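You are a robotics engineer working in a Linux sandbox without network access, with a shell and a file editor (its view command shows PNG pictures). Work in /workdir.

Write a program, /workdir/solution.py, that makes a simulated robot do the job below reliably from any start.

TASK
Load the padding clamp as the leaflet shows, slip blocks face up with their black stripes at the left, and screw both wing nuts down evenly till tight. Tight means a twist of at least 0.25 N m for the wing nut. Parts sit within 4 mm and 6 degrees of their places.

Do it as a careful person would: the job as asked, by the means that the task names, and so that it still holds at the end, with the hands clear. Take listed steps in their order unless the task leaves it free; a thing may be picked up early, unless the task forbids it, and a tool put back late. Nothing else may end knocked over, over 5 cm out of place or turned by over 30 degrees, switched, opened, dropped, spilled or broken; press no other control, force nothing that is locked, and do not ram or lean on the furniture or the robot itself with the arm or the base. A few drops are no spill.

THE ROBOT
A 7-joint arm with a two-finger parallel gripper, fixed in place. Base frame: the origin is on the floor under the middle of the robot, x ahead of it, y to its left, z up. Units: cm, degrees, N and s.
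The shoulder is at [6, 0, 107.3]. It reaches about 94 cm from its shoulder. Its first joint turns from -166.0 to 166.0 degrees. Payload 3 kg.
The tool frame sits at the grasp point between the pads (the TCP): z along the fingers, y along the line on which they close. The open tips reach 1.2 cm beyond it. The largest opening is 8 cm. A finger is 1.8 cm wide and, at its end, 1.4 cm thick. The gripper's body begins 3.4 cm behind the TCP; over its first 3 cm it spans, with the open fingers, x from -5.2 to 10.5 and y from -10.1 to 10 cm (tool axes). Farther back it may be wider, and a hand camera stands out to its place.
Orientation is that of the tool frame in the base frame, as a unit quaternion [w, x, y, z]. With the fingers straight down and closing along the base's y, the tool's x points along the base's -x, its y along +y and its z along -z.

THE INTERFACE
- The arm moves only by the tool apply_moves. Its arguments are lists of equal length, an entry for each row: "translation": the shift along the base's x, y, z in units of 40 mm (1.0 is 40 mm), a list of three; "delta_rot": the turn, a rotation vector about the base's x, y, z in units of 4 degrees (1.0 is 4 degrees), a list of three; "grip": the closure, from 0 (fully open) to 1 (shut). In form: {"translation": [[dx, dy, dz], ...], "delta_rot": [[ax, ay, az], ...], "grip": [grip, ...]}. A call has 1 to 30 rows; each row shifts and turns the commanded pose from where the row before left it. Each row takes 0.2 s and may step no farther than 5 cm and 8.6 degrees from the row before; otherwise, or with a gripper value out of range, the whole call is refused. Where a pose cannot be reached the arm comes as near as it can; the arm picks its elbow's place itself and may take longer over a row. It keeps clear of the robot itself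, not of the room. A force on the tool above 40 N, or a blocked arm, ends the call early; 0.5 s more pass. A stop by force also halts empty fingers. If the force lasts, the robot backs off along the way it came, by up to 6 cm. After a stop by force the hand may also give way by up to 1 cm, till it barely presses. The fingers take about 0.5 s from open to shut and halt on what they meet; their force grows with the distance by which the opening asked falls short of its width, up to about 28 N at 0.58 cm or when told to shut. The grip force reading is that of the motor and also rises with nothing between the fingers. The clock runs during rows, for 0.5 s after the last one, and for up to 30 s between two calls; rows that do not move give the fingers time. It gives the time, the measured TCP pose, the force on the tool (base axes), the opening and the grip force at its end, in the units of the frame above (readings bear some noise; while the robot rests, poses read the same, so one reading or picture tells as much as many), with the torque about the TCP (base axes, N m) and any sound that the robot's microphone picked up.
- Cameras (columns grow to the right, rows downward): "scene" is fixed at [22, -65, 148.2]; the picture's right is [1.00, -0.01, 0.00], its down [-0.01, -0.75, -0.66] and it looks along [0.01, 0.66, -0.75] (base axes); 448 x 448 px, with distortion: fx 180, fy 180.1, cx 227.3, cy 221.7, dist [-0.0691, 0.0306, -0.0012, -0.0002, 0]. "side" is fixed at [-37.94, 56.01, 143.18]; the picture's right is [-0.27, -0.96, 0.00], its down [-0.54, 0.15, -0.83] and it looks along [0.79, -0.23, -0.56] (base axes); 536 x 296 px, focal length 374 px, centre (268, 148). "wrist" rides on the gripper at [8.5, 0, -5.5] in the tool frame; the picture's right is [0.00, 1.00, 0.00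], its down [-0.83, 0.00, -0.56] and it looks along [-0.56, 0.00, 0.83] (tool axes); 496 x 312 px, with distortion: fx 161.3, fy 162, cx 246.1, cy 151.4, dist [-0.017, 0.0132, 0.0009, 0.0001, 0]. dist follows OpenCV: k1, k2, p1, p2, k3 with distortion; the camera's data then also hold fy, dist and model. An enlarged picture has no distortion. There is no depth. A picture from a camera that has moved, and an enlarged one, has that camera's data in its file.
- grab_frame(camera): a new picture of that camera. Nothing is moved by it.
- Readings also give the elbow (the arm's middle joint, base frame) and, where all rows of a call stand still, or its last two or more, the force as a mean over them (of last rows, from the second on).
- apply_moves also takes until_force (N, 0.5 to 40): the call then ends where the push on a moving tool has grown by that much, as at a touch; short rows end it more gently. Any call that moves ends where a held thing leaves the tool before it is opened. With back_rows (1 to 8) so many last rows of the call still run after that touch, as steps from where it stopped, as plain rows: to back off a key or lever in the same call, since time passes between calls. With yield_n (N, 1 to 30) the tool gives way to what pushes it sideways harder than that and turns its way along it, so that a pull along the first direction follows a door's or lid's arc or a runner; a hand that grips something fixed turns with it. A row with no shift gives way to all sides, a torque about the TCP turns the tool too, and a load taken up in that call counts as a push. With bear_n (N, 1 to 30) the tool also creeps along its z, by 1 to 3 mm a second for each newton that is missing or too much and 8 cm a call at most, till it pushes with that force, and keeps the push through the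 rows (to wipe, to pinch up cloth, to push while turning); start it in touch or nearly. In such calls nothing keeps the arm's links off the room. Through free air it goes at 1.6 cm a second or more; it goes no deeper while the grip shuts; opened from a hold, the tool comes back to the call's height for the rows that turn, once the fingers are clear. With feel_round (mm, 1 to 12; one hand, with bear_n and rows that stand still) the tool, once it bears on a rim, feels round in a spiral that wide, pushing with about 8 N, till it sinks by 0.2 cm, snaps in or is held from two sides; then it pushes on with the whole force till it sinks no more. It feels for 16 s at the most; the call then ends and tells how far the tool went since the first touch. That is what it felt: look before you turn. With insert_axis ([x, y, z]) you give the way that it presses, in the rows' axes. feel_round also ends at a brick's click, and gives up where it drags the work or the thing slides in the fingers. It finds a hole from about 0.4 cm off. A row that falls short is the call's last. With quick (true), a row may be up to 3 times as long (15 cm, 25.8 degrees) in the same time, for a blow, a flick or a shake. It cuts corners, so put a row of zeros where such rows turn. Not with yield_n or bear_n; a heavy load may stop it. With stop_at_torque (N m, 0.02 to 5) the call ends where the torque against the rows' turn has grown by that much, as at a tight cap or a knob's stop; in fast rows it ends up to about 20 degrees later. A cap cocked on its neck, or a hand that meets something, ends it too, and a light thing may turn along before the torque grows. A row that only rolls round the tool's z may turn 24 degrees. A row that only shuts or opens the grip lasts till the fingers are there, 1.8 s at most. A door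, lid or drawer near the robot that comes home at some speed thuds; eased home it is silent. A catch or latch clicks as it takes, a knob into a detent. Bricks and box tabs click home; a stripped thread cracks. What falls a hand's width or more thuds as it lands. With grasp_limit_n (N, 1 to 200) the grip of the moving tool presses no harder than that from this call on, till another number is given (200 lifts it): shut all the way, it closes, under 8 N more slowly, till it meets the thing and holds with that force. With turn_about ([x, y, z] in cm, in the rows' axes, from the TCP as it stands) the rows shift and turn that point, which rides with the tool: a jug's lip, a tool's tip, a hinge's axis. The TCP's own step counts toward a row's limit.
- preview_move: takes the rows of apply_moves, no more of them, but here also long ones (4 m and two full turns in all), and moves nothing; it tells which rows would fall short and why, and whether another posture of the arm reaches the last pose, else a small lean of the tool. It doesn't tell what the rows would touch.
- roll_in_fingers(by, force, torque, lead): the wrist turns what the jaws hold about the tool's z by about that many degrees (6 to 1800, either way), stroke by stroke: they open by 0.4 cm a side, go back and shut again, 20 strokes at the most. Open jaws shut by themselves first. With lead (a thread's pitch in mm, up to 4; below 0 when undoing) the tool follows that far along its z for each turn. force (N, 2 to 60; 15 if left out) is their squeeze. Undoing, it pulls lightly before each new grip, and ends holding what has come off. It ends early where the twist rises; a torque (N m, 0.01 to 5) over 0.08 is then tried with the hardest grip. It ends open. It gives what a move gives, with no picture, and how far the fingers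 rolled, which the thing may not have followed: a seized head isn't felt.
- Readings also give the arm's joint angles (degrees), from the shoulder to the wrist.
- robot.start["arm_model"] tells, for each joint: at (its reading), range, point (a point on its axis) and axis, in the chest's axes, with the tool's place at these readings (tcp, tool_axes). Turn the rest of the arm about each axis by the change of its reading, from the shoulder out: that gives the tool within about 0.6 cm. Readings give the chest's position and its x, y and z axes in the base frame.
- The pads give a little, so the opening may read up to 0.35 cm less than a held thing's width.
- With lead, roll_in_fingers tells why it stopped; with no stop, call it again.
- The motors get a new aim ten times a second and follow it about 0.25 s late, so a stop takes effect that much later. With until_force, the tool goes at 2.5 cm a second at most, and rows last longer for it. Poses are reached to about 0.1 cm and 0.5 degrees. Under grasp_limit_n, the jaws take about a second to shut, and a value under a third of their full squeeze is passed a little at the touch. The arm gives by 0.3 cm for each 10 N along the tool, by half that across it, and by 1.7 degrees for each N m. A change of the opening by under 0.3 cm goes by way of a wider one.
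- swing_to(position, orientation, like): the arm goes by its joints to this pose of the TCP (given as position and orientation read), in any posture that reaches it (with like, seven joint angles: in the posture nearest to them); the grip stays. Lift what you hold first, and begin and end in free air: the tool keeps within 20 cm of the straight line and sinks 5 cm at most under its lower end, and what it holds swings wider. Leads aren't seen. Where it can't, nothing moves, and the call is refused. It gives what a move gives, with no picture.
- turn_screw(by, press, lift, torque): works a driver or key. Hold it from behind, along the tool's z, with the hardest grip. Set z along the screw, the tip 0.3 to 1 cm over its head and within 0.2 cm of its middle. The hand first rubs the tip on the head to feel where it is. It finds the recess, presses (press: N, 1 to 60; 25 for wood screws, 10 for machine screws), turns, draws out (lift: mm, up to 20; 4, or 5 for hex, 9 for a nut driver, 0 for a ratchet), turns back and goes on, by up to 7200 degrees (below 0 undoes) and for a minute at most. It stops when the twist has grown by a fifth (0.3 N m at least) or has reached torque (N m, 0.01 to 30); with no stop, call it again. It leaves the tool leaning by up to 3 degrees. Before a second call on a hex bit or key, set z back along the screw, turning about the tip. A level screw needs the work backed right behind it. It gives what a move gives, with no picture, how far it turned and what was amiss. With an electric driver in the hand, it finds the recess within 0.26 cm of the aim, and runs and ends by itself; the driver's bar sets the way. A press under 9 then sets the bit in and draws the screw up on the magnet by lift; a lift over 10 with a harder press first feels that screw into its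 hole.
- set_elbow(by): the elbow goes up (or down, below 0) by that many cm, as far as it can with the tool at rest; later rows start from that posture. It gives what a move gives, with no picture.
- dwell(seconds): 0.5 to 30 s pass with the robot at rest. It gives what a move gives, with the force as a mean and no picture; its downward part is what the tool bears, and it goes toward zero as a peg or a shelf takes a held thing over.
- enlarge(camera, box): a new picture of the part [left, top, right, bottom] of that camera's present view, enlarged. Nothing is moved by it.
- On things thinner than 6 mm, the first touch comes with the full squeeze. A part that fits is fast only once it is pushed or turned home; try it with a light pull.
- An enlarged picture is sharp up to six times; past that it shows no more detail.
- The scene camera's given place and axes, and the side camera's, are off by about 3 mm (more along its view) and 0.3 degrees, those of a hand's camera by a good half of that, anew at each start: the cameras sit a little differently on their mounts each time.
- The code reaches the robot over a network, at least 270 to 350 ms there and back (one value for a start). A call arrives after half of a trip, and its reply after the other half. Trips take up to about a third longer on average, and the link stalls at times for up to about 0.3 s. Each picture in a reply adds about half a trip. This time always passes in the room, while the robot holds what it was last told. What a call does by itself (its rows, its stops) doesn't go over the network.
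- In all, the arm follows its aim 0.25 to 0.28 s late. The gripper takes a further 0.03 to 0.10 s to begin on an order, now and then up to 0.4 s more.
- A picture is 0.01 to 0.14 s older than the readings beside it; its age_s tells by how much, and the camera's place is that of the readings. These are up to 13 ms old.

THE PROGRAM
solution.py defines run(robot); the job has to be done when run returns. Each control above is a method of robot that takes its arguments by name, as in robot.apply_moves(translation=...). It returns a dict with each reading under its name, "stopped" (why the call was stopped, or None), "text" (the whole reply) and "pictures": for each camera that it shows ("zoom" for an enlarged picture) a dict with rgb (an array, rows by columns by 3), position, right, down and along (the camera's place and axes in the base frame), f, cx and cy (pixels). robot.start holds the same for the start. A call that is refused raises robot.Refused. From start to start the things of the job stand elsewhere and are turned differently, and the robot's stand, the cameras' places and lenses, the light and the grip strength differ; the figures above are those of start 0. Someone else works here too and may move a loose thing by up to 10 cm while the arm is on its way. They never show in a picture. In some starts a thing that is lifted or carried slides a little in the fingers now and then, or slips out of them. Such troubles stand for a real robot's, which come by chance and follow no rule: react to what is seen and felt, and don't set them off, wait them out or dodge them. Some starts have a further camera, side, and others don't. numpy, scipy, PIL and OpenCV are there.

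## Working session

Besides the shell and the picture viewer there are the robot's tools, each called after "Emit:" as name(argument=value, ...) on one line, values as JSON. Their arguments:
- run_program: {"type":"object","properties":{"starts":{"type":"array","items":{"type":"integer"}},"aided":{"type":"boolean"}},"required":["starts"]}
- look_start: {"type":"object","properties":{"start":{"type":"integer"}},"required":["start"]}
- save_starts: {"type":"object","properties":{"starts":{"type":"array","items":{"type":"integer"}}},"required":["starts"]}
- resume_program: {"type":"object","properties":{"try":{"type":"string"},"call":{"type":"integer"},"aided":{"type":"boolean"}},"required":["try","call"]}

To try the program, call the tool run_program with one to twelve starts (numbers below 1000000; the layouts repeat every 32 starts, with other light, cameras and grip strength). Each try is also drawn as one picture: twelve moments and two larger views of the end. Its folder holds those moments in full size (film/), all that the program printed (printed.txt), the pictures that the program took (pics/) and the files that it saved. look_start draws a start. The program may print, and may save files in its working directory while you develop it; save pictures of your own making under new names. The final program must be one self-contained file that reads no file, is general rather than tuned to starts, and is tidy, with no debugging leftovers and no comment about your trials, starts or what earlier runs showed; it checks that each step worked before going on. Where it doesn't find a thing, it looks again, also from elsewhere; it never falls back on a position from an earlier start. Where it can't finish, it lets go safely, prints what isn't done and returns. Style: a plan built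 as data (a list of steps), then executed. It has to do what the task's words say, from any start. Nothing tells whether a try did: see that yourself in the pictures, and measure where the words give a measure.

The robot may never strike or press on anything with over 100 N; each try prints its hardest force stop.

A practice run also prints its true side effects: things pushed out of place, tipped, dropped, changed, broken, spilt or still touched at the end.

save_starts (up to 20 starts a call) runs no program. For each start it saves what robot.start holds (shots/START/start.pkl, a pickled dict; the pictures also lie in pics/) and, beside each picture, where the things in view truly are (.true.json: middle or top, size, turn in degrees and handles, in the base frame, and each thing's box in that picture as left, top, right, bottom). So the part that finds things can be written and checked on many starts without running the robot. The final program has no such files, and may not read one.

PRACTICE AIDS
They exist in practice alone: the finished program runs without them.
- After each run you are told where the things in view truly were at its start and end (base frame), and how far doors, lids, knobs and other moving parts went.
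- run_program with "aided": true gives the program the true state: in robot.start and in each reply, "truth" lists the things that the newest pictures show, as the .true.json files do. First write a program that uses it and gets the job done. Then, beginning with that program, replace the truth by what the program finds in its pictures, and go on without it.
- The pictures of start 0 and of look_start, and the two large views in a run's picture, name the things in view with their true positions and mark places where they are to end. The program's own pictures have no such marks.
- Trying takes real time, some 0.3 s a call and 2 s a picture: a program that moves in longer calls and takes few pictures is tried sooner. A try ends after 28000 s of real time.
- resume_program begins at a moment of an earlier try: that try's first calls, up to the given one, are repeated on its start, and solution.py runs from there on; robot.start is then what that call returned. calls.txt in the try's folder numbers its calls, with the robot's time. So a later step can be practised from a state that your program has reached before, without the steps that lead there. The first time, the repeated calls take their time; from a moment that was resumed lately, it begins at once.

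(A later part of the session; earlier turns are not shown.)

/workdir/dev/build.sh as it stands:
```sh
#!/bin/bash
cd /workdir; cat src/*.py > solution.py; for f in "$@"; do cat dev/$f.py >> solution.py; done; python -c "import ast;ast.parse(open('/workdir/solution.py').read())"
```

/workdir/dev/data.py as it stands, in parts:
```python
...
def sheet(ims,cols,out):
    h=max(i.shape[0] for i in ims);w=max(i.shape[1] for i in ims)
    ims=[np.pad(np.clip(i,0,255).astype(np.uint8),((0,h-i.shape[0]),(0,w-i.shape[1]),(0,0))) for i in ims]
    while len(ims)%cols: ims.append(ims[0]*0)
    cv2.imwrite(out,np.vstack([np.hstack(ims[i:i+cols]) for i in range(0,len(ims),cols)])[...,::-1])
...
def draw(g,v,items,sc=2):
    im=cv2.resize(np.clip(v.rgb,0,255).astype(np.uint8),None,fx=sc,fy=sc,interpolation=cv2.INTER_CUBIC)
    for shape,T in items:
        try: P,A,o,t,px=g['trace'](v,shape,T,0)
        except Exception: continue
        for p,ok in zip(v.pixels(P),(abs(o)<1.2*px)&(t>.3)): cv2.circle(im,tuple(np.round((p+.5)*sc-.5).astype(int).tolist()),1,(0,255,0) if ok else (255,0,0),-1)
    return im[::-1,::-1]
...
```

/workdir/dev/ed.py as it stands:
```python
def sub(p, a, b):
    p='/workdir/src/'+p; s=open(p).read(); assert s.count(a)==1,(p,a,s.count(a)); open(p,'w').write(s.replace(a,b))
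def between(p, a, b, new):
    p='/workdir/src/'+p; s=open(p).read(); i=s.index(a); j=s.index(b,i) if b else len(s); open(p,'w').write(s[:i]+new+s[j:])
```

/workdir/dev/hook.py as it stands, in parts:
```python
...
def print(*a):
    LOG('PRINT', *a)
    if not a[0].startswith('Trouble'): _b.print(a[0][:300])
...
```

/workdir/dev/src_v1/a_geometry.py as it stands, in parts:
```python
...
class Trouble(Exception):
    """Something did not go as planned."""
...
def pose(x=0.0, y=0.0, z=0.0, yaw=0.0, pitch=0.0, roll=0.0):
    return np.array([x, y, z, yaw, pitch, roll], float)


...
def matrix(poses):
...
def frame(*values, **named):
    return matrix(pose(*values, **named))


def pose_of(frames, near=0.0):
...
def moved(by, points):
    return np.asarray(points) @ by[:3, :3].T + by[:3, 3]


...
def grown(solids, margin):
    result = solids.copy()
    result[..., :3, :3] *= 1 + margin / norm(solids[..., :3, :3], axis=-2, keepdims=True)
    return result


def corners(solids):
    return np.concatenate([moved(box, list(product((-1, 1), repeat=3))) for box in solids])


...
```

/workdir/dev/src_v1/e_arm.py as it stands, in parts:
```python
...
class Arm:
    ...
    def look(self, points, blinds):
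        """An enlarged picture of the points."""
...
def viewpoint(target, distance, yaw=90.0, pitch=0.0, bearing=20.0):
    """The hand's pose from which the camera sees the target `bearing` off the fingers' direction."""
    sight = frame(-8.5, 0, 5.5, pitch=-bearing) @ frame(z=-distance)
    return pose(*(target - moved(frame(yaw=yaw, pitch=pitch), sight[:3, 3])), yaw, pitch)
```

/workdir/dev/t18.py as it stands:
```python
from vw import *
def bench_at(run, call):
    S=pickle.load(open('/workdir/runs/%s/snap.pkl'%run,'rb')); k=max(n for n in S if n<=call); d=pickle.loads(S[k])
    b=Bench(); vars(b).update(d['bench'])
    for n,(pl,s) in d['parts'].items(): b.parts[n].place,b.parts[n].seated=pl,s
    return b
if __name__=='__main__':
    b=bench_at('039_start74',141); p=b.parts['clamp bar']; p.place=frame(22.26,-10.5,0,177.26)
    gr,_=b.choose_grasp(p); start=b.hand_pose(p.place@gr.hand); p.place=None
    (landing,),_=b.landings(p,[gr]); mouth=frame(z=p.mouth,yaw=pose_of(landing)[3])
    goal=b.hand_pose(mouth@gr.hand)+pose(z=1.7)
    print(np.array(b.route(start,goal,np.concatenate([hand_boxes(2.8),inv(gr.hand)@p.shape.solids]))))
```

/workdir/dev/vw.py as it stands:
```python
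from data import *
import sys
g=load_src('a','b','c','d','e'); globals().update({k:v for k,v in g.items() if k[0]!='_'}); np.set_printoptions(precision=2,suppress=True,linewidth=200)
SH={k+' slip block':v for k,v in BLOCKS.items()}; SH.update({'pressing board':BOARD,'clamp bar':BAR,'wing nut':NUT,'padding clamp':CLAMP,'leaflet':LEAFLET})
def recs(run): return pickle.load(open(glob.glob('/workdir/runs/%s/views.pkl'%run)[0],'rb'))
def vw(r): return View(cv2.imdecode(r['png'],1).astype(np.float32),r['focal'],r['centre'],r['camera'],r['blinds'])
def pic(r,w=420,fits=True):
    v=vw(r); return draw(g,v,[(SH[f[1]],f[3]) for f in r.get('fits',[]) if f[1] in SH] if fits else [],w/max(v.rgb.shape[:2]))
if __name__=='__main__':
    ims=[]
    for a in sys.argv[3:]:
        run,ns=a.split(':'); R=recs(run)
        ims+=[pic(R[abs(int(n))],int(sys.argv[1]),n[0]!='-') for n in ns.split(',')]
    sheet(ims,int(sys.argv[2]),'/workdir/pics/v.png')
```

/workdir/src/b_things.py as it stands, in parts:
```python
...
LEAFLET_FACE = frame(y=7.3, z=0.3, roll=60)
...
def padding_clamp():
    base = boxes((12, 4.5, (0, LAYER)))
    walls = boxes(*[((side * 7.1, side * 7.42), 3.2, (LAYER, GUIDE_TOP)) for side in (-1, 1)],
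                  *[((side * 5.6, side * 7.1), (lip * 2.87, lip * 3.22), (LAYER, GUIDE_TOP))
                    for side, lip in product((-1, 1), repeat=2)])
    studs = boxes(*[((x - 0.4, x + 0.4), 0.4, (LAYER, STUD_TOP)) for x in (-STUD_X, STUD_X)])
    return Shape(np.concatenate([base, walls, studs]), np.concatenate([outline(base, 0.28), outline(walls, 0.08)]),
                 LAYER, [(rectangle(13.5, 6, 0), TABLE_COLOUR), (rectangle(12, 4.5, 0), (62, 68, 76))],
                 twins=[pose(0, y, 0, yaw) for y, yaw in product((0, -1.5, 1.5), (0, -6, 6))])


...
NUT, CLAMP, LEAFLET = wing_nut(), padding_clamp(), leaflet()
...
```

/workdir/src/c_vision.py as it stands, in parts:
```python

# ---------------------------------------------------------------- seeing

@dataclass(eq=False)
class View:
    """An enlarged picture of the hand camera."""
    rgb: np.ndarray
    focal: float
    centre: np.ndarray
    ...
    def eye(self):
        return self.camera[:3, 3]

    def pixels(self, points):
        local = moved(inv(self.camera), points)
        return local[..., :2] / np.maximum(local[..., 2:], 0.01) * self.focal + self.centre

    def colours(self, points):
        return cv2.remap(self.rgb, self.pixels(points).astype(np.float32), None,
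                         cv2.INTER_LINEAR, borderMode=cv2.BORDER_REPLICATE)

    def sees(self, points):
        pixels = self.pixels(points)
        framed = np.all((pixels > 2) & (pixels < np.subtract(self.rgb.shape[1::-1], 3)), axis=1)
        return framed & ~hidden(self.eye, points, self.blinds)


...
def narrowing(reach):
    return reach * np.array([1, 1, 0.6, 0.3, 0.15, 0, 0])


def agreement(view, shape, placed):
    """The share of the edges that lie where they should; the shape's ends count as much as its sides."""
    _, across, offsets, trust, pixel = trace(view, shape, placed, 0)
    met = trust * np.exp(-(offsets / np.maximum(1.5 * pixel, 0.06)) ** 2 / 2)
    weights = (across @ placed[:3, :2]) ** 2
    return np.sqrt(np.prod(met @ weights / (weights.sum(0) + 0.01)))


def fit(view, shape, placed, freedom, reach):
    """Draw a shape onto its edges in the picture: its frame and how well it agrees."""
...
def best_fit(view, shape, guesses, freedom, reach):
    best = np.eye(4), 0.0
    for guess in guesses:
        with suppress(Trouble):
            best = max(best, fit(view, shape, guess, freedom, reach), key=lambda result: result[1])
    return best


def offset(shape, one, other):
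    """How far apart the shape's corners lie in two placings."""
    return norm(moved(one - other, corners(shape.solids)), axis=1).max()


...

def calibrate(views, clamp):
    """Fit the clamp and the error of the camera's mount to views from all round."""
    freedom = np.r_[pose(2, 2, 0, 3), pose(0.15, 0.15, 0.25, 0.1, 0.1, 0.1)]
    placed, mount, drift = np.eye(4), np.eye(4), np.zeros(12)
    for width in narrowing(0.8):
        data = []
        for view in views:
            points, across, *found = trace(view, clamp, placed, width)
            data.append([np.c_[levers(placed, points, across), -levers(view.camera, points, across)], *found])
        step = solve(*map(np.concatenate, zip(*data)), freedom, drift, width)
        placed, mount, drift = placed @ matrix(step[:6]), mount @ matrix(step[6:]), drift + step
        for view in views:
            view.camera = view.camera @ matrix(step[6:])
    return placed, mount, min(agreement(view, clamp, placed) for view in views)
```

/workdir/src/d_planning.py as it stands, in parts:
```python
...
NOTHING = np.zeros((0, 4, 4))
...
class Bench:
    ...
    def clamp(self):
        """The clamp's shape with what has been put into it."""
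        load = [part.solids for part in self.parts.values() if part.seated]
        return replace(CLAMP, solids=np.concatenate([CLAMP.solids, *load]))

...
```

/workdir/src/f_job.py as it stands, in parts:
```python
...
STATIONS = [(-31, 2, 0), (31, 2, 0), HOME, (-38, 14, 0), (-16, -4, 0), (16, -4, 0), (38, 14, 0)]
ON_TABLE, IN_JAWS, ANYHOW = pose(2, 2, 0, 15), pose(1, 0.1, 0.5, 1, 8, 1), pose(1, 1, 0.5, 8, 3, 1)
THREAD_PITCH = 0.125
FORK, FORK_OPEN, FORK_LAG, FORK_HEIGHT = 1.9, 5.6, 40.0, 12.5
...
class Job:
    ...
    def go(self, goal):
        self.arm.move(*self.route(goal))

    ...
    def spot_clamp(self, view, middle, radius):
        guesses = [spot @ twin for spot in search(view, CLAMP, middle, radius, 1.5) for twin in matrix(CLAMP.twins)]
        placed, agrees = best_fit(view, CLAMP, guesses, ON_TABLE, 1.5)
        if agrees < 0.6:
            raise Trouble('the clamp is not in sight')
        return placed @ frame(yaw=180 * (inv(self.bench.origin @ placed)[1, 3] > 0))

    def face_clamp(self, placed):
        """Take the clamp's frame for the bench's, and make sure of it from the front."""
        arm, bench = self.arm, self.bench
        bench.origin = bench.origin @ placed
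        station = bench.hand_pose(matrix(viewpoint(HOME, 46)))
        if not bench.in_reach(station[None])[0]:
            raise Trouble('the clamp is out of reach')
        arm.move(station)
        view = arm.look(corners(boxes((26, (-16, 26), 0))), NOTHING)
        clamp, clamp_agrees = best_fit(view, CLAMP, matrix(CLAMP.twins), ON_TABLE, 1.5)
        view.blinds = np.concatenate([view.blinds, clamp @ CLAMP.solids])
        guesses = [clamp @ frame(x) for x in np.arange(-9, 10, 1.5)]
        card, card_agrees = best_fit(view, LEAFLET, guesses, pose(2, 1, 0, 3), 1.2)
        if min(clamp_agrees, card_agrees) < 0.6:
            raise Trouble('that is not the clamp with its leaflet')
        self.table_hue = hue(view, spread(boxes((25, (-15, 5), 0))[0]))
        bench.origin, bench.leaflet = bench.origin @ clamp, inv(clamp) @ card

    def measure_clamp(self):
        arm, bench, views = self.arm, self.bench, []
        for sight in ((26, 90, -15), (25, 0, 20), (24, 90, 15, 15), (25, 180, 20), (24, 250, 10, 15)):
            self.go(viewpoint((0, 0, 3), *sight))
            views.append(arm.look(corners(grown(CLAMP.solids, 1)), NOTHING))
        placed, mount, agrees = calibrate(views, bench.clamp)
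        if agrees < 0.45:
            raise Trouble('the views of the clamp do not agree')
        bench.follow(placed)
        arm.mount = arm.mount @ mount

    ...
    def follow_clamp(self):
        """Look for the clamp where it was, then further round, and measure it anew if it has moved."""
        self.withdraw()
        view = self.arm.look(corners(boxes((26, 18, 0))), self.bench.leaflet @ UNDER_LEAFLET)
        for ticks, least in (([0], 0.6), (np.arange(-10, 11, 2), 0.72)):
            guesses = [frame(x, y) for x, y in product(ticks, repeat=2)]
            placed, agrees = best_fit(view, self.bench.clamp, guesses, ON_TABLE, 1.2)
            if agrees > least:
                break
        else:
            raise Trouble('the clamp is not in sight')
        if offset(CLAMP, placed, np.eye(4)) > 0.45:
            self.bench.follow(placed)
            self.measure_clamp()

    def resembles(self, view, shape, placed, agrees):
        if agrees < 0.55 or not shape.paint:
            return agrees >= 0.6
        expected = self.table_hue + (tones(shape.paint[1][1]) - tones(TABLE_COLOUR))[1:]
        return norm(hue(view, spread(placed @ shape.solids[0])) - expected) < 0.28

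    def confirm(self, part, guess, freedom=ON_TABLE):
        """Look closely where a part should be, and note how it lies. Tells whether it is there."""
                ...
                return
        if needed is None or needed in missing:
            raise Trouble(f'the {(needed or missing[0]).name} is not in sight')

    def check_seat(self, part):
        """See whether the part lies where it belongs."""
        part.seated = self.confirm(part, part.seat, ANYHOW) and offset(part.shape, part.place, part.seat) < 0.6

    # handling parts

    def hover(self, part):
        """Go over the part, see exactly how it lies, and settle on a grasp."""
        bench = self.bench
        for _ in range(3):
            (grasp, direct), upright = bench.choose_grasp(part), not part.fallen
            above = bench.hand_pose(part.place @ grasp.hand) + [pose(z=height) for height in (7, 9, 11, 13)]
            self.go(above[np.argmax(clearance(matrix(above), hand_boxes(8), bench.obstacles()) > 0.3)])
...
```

```bash
cd /workdir/dev; cat > t21.py <<'EOF'
from t18 import *
ims=[]
for run,n in (('041_start79',26),('041_start90',24)):
    b=bench_at(run,60); R=recs(run); v=vw(R[n]); pl=R[n]['fits'][0][3]
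    for T in (np.eye(4),pl):
        im=draw(g,v,[(b.clamp,T)],1400/v.rgb.shape[1]); c=(v.pixels(np.array([0,0,4.]))*1400/v.rgb.shape[1]).astype(int); ims.append(im[c[1]-180:c[1]+180,c[0]-380:c[0]+380]); print(agreement(v,b.clamp,T))
    for y in (0,.5,1,1.5): print(y,[ (pose_of(p)[:4],round(q,2)) for p,q in [fit(v,b.clamp,frame(y=y),ON_TABLE if 0 else pose(2,2,0,15),r) for r in (1.2,.6)]])
    views=[vw(r) for r in R[n+1:n+6]]
    p,m,q=calibrate(views,b.clamp); print(pose_of(p),pose_of(m),[round(agreement(v,b.clamp,p),2) for v in views])
    views=[vw(r) for r in R[n+1:n+6]]; print([round(agreement(v,b.clamp,inv(pl)),2) for v in views])
sheet(ims[:2],2,'/workdir/pics/v.png')
EOF
python t21.py | sed 's/np.float64//g'
```

```text
0.7543410014421263
0.6546124751177407
0 [(array([-0.03, -0.79, -0.  ,  0.06]), (0.65)), (array([-0.02,  0.11, -0.  ,  0.01]), (0.79))]
0.5 [(array([-0.03,  0.56,  0.  ,  0.01]), (0.62)), (array([-0.03,  0.56,  0.  ,  0.01]), (0.62))]
1 [(array([-0.03,  0.56,  0.  ,  0.01]), (0.62)), (array([-0.05,  1.26,  0.  ,  0.66]), (0.51))]
1.5 [(array([-0.03,  0.56,  0.  ,  0.01]), (0.62)), (array([-0.05,  1.26,  0.  ,  0.71]), (0.51))]
[ 0.02  0.02  0.   -0.1  -0.   -0.  ] [ 0.04  0.12  0.07  0.02  0.   -0.02] [(0.56), (0.27), (0.51), (0.47), (0.48)]
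[(0.59), (0.85), (0.9), (0.87), (0.83)]
0.6874049478723444
0.6642940812829059
0 [(array([ 0.04, -0.92, -0.  , -0.4 ]), (0.66)), (array([0.04, 0.13, 0.  , 0.05]), (0.76))]
0.5 [(array([0.04, 0.13, 0.  , 0.05]), (0.76)), (array([0.04, 0.54, 0.  , 0.01]), (0.63))]
1 [(array([0.04, 0.54, 0.  , 0.01]), (0.63)), (array([0.04, 1.1 , 0.  , 0.17]), (0.46))]
1.5 [(array([-0.03,  2.38,  0.  ,  2.51]), (0.44)), (array([0.04, 1.1 , 0.  , 0.16]), (0.46))]
[-0.06  0.25 -0.    0.48  0.    0.  ] [ 0.02  0.02 -0.01 -0.03 -0.03  0.06] [(0.24), (0.58), (0.54), (0.51), (0.39)]
[(0.68), (0.9), (0.88), (0.84), (0.8)]
```

View /workdir/pics/v.png

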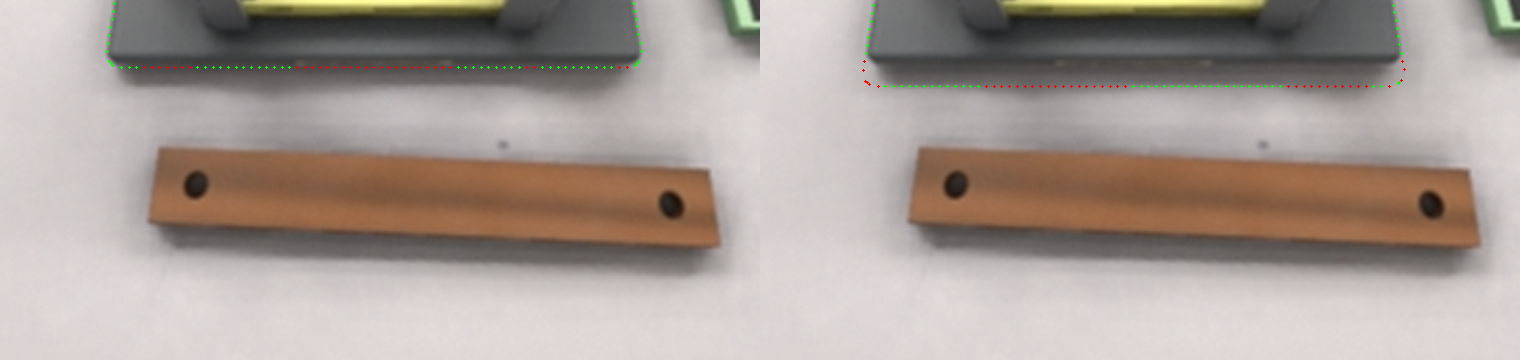

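```bash
cd /workdir/dev && cat > e.py <<'EOF'
from ed import *
sub('b_things.py', 'twins=[pose(0, y, 0, yaw) for y, yaw in product((0, -1.5, 1.5), (0, -6, 6))])', 'twins=[pose(0, y, 0, yaw) for y, yaw in product(np.arange(-1.5, 2, 0.5), (0, -5, 5))])')
sub('c_vision.py', '''# ---------------------------------------------------------------- seeing

''', '''# ---------------------------------------------------------------- seeing

# How far the pose of a thing may differ from the guess.
ON_TABLE, IN_JAWS, ANYHOW = pose(2, 2, 0, 15), pose(1, 0.1, 0.5, 1, 8, 1), pose(1, 1, 0.5, 8, 3, 1)


''')
sub('f_job.py', '''ON_TABLE, IN_JAWS, ANYHOW = pose(2, 2, 0, 15), pose(1, 0.1, 0.5, 1, 8, 1), pose(1, 1, 0.5, 8, 3, 1)
''', '')
between('c_vision.py', 'def calibrate(', '        data = []', '''def calibrate(views, clamp, guess):
    """Fit the clamp and the error of the camera's mount to views from all round."""
    guesses = [best_fit(view, clamp, guess @ matrix(clamp.twins), ON_TABLE, 0.6)[0] for view in views]
    placed = max(guesses, key=lambda tried: sum(agreement(view, clamp, tried) for view in views))
    freedom = np.r_[ON_TABLE, pose(0.15, 0.15, 0.25, 0.1, 0.1, 0.1)]
    mount, drift = np.eye(4), np.zeros(12)
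    for width in narrowing(0.7):
''')
between('f_job.py', '    def measure_clamp(', '        if agrees < 0.45', '''    def measure_clamp(self, guess=frame()):
        arm, bench, views = self.arm, self.bench, []
        for sight in ((26, 90, -15), (25, 0, 20), (24, 90, 15, 15), (25, 180, 20), (24, 250, 10, 15)):
            self.go(viewpoint(moved(guess, (0, 0, 3)), *sight))
            views.append(arm.look(corners(guess @ grown(CLAMP.solids, 1)), NOTHING))
        placed, mount, agrees = calibrate(views, bench.clamp, guess)
''')
between('f_job.py', '        for ticks, least in', '    def resembles', '''        for ticks, least in (((0, -0.4, 0.4), 0.62), (np.arange(-10, 10.5, 0.8), 0.68)):
            guesses = [frame(x, y) for x, y in product(ticks, repeat=2)]
            placed, agrees = best_fit(view, self.bench.clamp, guesses, ON_TABLE, 0.5)
            if agrees > least:
                if offset(CLAMP, placed, np.eye(4)) > 0.45:
                    self.measure_clamp(placed)
                return
        raise Trouble('the clamp is not in sight')

''')
between('f_job.py', '        part.seated = self.confirm(part, part.seat', '    # handling parts', '''        error = offset(part.shape, part.place, part.seat) if self.confirm(part, part.seat, ANYHOW) else np.inf
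        part.seated = error < 0.6
        if error > 3:
            part.place = None

''')
sub('f_job.py', 'clamp, clamp_agrees = best_fit(view, CLAMP, matrix(CLAMP.twins), ON_TABLE, 1.5)', 'clamp, clamp_agrees = best_fit(view, CLAMP, matrix(CLAMP.twins), ON_TABLE, 0.9)')
EOF
python e.py; cat > t22.py <<'EOF'
from t18 import *
import time
for f in sorted(glob.glob('/workdir/runs/039_*/views.pkl')+glob.glob('/workdir/runs/041_*/views.pkl')):
    run=f.split('/')[3]; R=recs(run); o=run[-3:]
    fc=[x for x in R[1]['fits'] if x[1]=='padding clamp'][0]
    p,q=best_fit(vw(R[1]),CLAMP,matrix(CLAMP.twins),ON_TABLE,.9); o+=' face %s %.2f (was %.2f)'%(pose_of(p)[[0,1,3]],q,fc[4])
    t=time.time(); p,m,q=calibrate([vw(r) for r in R[2:7]],CLAMP,frame()); b=bench_at(run,30)
    o+=' cal d %.2f q %.2f %.0fs'%(offset(CLAMP,R[2]['origin']@p,b.origin),q,time.time()-t); k=0
    for n,r in enumerate(R):
        if any(x[0][-1]=='follow_clamp' for x in r.get('fits',[])) and k<2:
            b=bench_at(run,r['call']); k+=1
            p,q=best_fit(vw(r),b.clamp,[inv(r['origin'])@b.origin@frame(x,y) for x,y in product((0,-.4,.4),repeat=2)],ON_TABLE,.5); o+=' | %.2f q%.2f'%(offset(CLAMP,r['origin']@p,b.origin),q)
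    print(o)
for run,n in (('041_start79',26),('041_start90',24)):
    b=bench_at(run,60); R=recs(run); p,m,q=calibrate([vw(r) for r in R[n+1:n+6]],b.clamp,frame()); print(offset(CLAMP,R[n+1]['origin']@p,b.origin),pose_of(m),q)
EOF
python t22.py
```

```text
t64 face [-0.   -0.05 -0.17] 0.92 (was 0.91) cal d 0.00 q 0.77 4s
t65 face [ 0.1  -0.22 -0.03] 0.92 (was 0.92) cal d 0.00 q 0.67 4s
t66 face [-0.14 -0.02 -0.11] 0.73 (was 0.72) cal d 0.00 q 0.42 4s
t68 face [ 0.   -0.07 -0.06] 0.93 (was 0.93) cal d 0.00 q 0.71 4s
t69 face [-0.08 -0.09 -0.02] 0.88 (was 0.87) cal d 0.00 q 0.74 4s | 0.25 q0.83 | 0.08 q0.85
t72 face [-0.02  0.   -0.  ] 0.84 (was 0.83) cal d 0.00 q 0.62 4s | 0.11 q0.81
t73 face [ 0.04  0.16 -0.22] 0.88 (was 0.86) cal d 0.00 q 0.67 4s
t74 face [0.16 0.2  1.06] 0.73 (was 0.71) cal d 0.00 q 0.69 4s | 0.10 q0.87
t75 face [ 0.15 -0.12 -0.02] 0.93 (was 0.92) cal d 0.00 q 0.82 4s | 0.08 q0.93 | 0.04 q0.94
t76 face [ 0.02 -0.15 -0.29] 0.94 (was 0.94) cal d 0.00 q 0.62 4s | 0.12 q0.94 | 0.06 q0.94
t77 face [ 0.03  0.03 -0.22] 0.92 (was 0.92) cal d 0.00 q 0.67 4s | 0.10 q0.90
t78 face [-0.   -0.07 -0.1 ] 0.92 (was 0.91) cal d 0.00 q 0.57 4s | 0.09 q0.94
106 face [ 0.05 -0.03 -0.11] 0.81 (was 0.81) cal d 0.00 q 0.62 4s | 0.08 q0.90
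107 face [ 0.09 -0.16  0.2 ] 0.93 (was 0.93) cal d 0.00 q 0.74 4s
t67 face [-0.08 -0.03  0.  ] 0.81 (was 0.81) cal d 0.00 q 0.71 4s
t70 face [-0.05  0.03 -0.05] 0.90 (was 0.90) cal d 0.00 q 0.80 4s
t71 face [ 0.15 -0.19 -0.33] 0.94 (was 0.94) cal d 0.00 q 0.78 4s | 0.17 q0.95
t79 face [-0.03  0.03 -0.13] 0.79 (was 0.78) cal d 0.00 q 0.74 4s | 0.11 q0.79 | 0.04 q0.90
t83 face [-0.06 -0.08 -0.11] 0.79 (was 0.79) cal d 0.00 q 0.66 4s | 0.10 q0.74
t84 face [-0.01 -0.04 -0.01] 0.79 (was 0.79) cal d 0.00 q 0.71 4s | 0.09 q0.78 | 0.07 q0.83
t85 face [ 0.07  0.02 -0.28] 0.77 (was 0.77) cal d 0.00 q 0.78 5s
t87 face [ 0.07  0.15 -0.04] 0.93 (was 0.93) cal d 0.00 q 0.65 4s | 0.07 q0.94
t90 face [0.06 0.04 0.04] 0.81 (was 0.81) cal d 0.00 q 0.75 4s | 0.14 q0.76 | 0.08 q0.77
t95 face [ 0.07 -0.1  -0.27] 0.78 (was 0.78) cal d 0.00 q 0.71 4s | 0.11 q0.83
0.040870455409577795 [ 0.01 -0.02 -0.02  0.01 -0.   -0.01] 0.5963779927104886
0.028539641192664982 [ 0.03  0.03  0.02 -0.05 -0.02  0.05] 0.6627717677273431
```

```bash
cd /workdir/dev && cat > e.py <<'EOF'
from ed import *
sub('c_vision.py', 'return placed, mount, min(agreement(view, clamp, placed) for view in views)', 'return placed, mount, np.median([agreement(view, clamp, placed) for view in views])')
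sub('f_job.py', 'if agrees < 0.45:', 'if agrees < 0.6:')
sub('f_job.py', 'np.arange(-10, 10.5, 0.8)', 'range(-10, 11)')
EOF
python e.py; cat > t22.py <<'EOF'
from t18 import *
for run in ('039_start66','039_start78','039_start72','041_start106'):
    R=recs(run); V=[vw(r) for r in R[2:7]]; p,m,q=calibrate(V,CLAMP,frame()); print(np.array([agreement(v,CLAMP,p) for v in V]),pose_of(R[2]['origin']@p))
    if run[-2:]=='66': sheet([draw(g,v,[(CLAMP,p)],380/max(v.rgb.shape[:2])) for v in V],5,'/workdir/pics/v.png')
EOF
python t22.py; cd ..; grep -h 'check_clamp v' runs/041_start{83,84,85,87,95,106,107,67,70,71}/log.txt | awk '{print $7}' | sort -n | head -8 | tr '\n' ' '
```

```text
[0.42 0.81 0.87 0.77 0.8 ] [ 51.04  34.1   76.   -45.22  -0.     0.  ]
[0.57 0.9  0.93 0.87 0.72] [ 47.5   30.54  76.   -44.99   0.     0.  ]
[0.62 0.89 0.93 0.88 0.84] [ 47.52  37.63  76.   -45.29  -0.     0.  ]
[0.62 0.87 0.87 0.84 0.84] [ 47.51  37.62  76.   -44.9    0.     0.  ]
0.68 0.69 0.71 0.71 0.71 0.72 0.74 0.77 
```

View /workdir/pics/v.png

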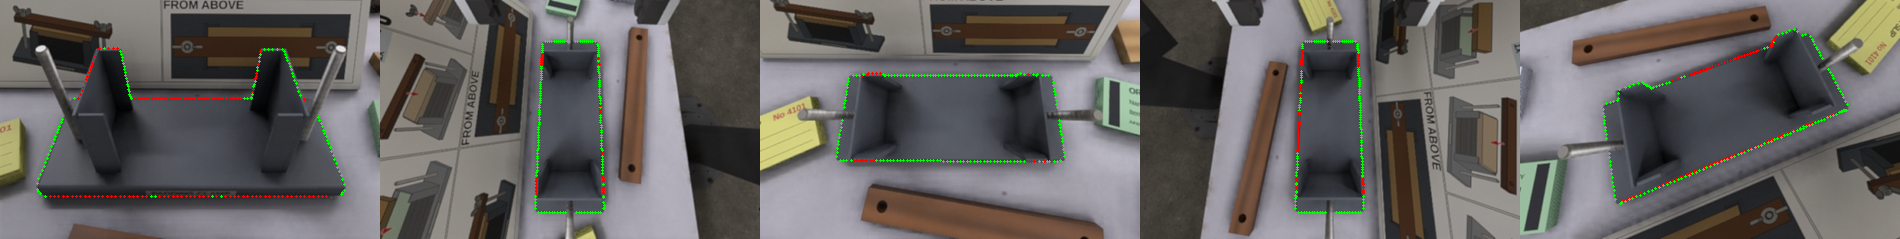

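```bash
cd /workdir/dev && cat > t23.py <<'EOF'
from t18 import *
ims={}
for f in sorted(glob.glob('/workdir/runs/03[179]_*/views.pkl')+glob.glob('/workdir/runs/041_*/views.pkl')):
    run=f.split('/')[3]; s=int(run.split('start')[1])%32
    for r in recs(run)[:4]:
        for x in r.get('fits',[]):
            if x[1]=='leaflet' and x[4]>.6:
                X,Y=np.meshgrid(np.linspace(-21,21,240),np.linspace(27.5,8.5,110)); P=moved(x[3]@LEAFLET_FACE,np.stack([X,Y,0*X],-1))
                im=vw(r).colours(P); im=im/np.percentile(im.reshape(-1,3),70,axis=0)*200; m=im.mean(2,keepdims=True); ims[s]=np.clip(m+2*(im-m),0,255).astype(np.uint8)
print(len(ims),set(range(32))-set(ims)); sheet([ims[k] for k in sorted(ims)],7,'/workdir/pics/v.png')
EOF
python t23.py; cd ..; dev/build.sh spy hook
```

```text
31 {25}
```

View /workdir/pics/v.png

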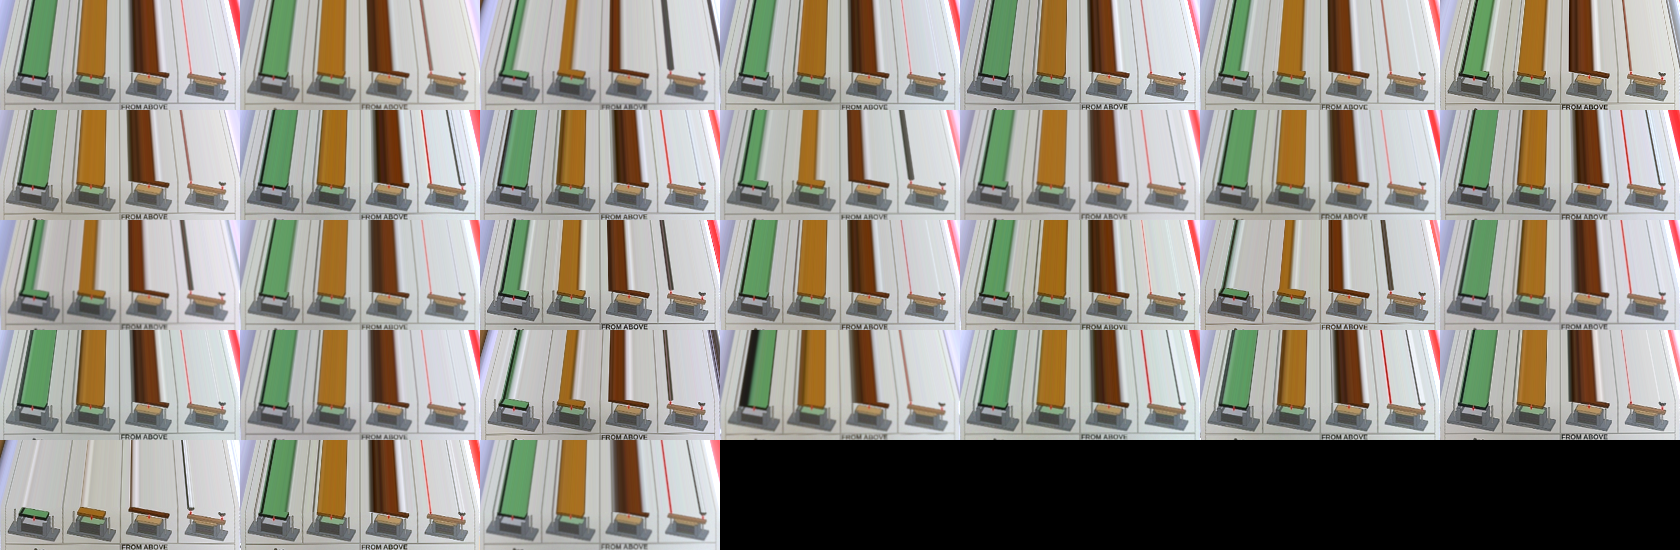

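```bash
cd /workdir/dev && cat > t23.py <<'EOF'
from t18 import *
ims={}; cov={}
for f in sorted(glob.glob('/workdir/runs/03[179]_*/views.pkl')+glob.glob('/workdir/runs/041_*/views.pkl')):
    run=f.split('/')[3]; s=int(run.split('start')[1])%32; R=recs(run)
    L=[r['origin']@x[3] for r in R[:4] for x in r.get('fits',[]) if x[1]=='leaflet' and x[4]>.6]
    if not L: continue
    X,Y=np.meshgrid(np.linspace(-21,21,240),np.linspace(28,17,62))
    for r in R:
        P=moved(inv(r['origin'])@L[0]@LEAFLET_FACE,np.stack([X,Y,0*X],-1)); v=vw(r); c=v.sees(P[10::6,60::8].reshape(-1,3)).mean()
        if c>cov.get(s,0):
            cov[s]=c; im=v.colours(P); im=im/np.percentile(im.reshape(-1,3),70,axis=0)*200; m=im.mean(2,keepdims=True); ims[s]=np.clip(m+2*(im-m),0,255).astype(np.uint8)
print(len(ims),set(range(32))-set(ims),[k for k in cov if cov[k]<.6]); sheet([ims[k] for k in sorted(ims)],7,'/workdir/pics/v.png')
EOF
python t23.py; ls ../shots | wc -l
```

```text
31 {25} []
32
```

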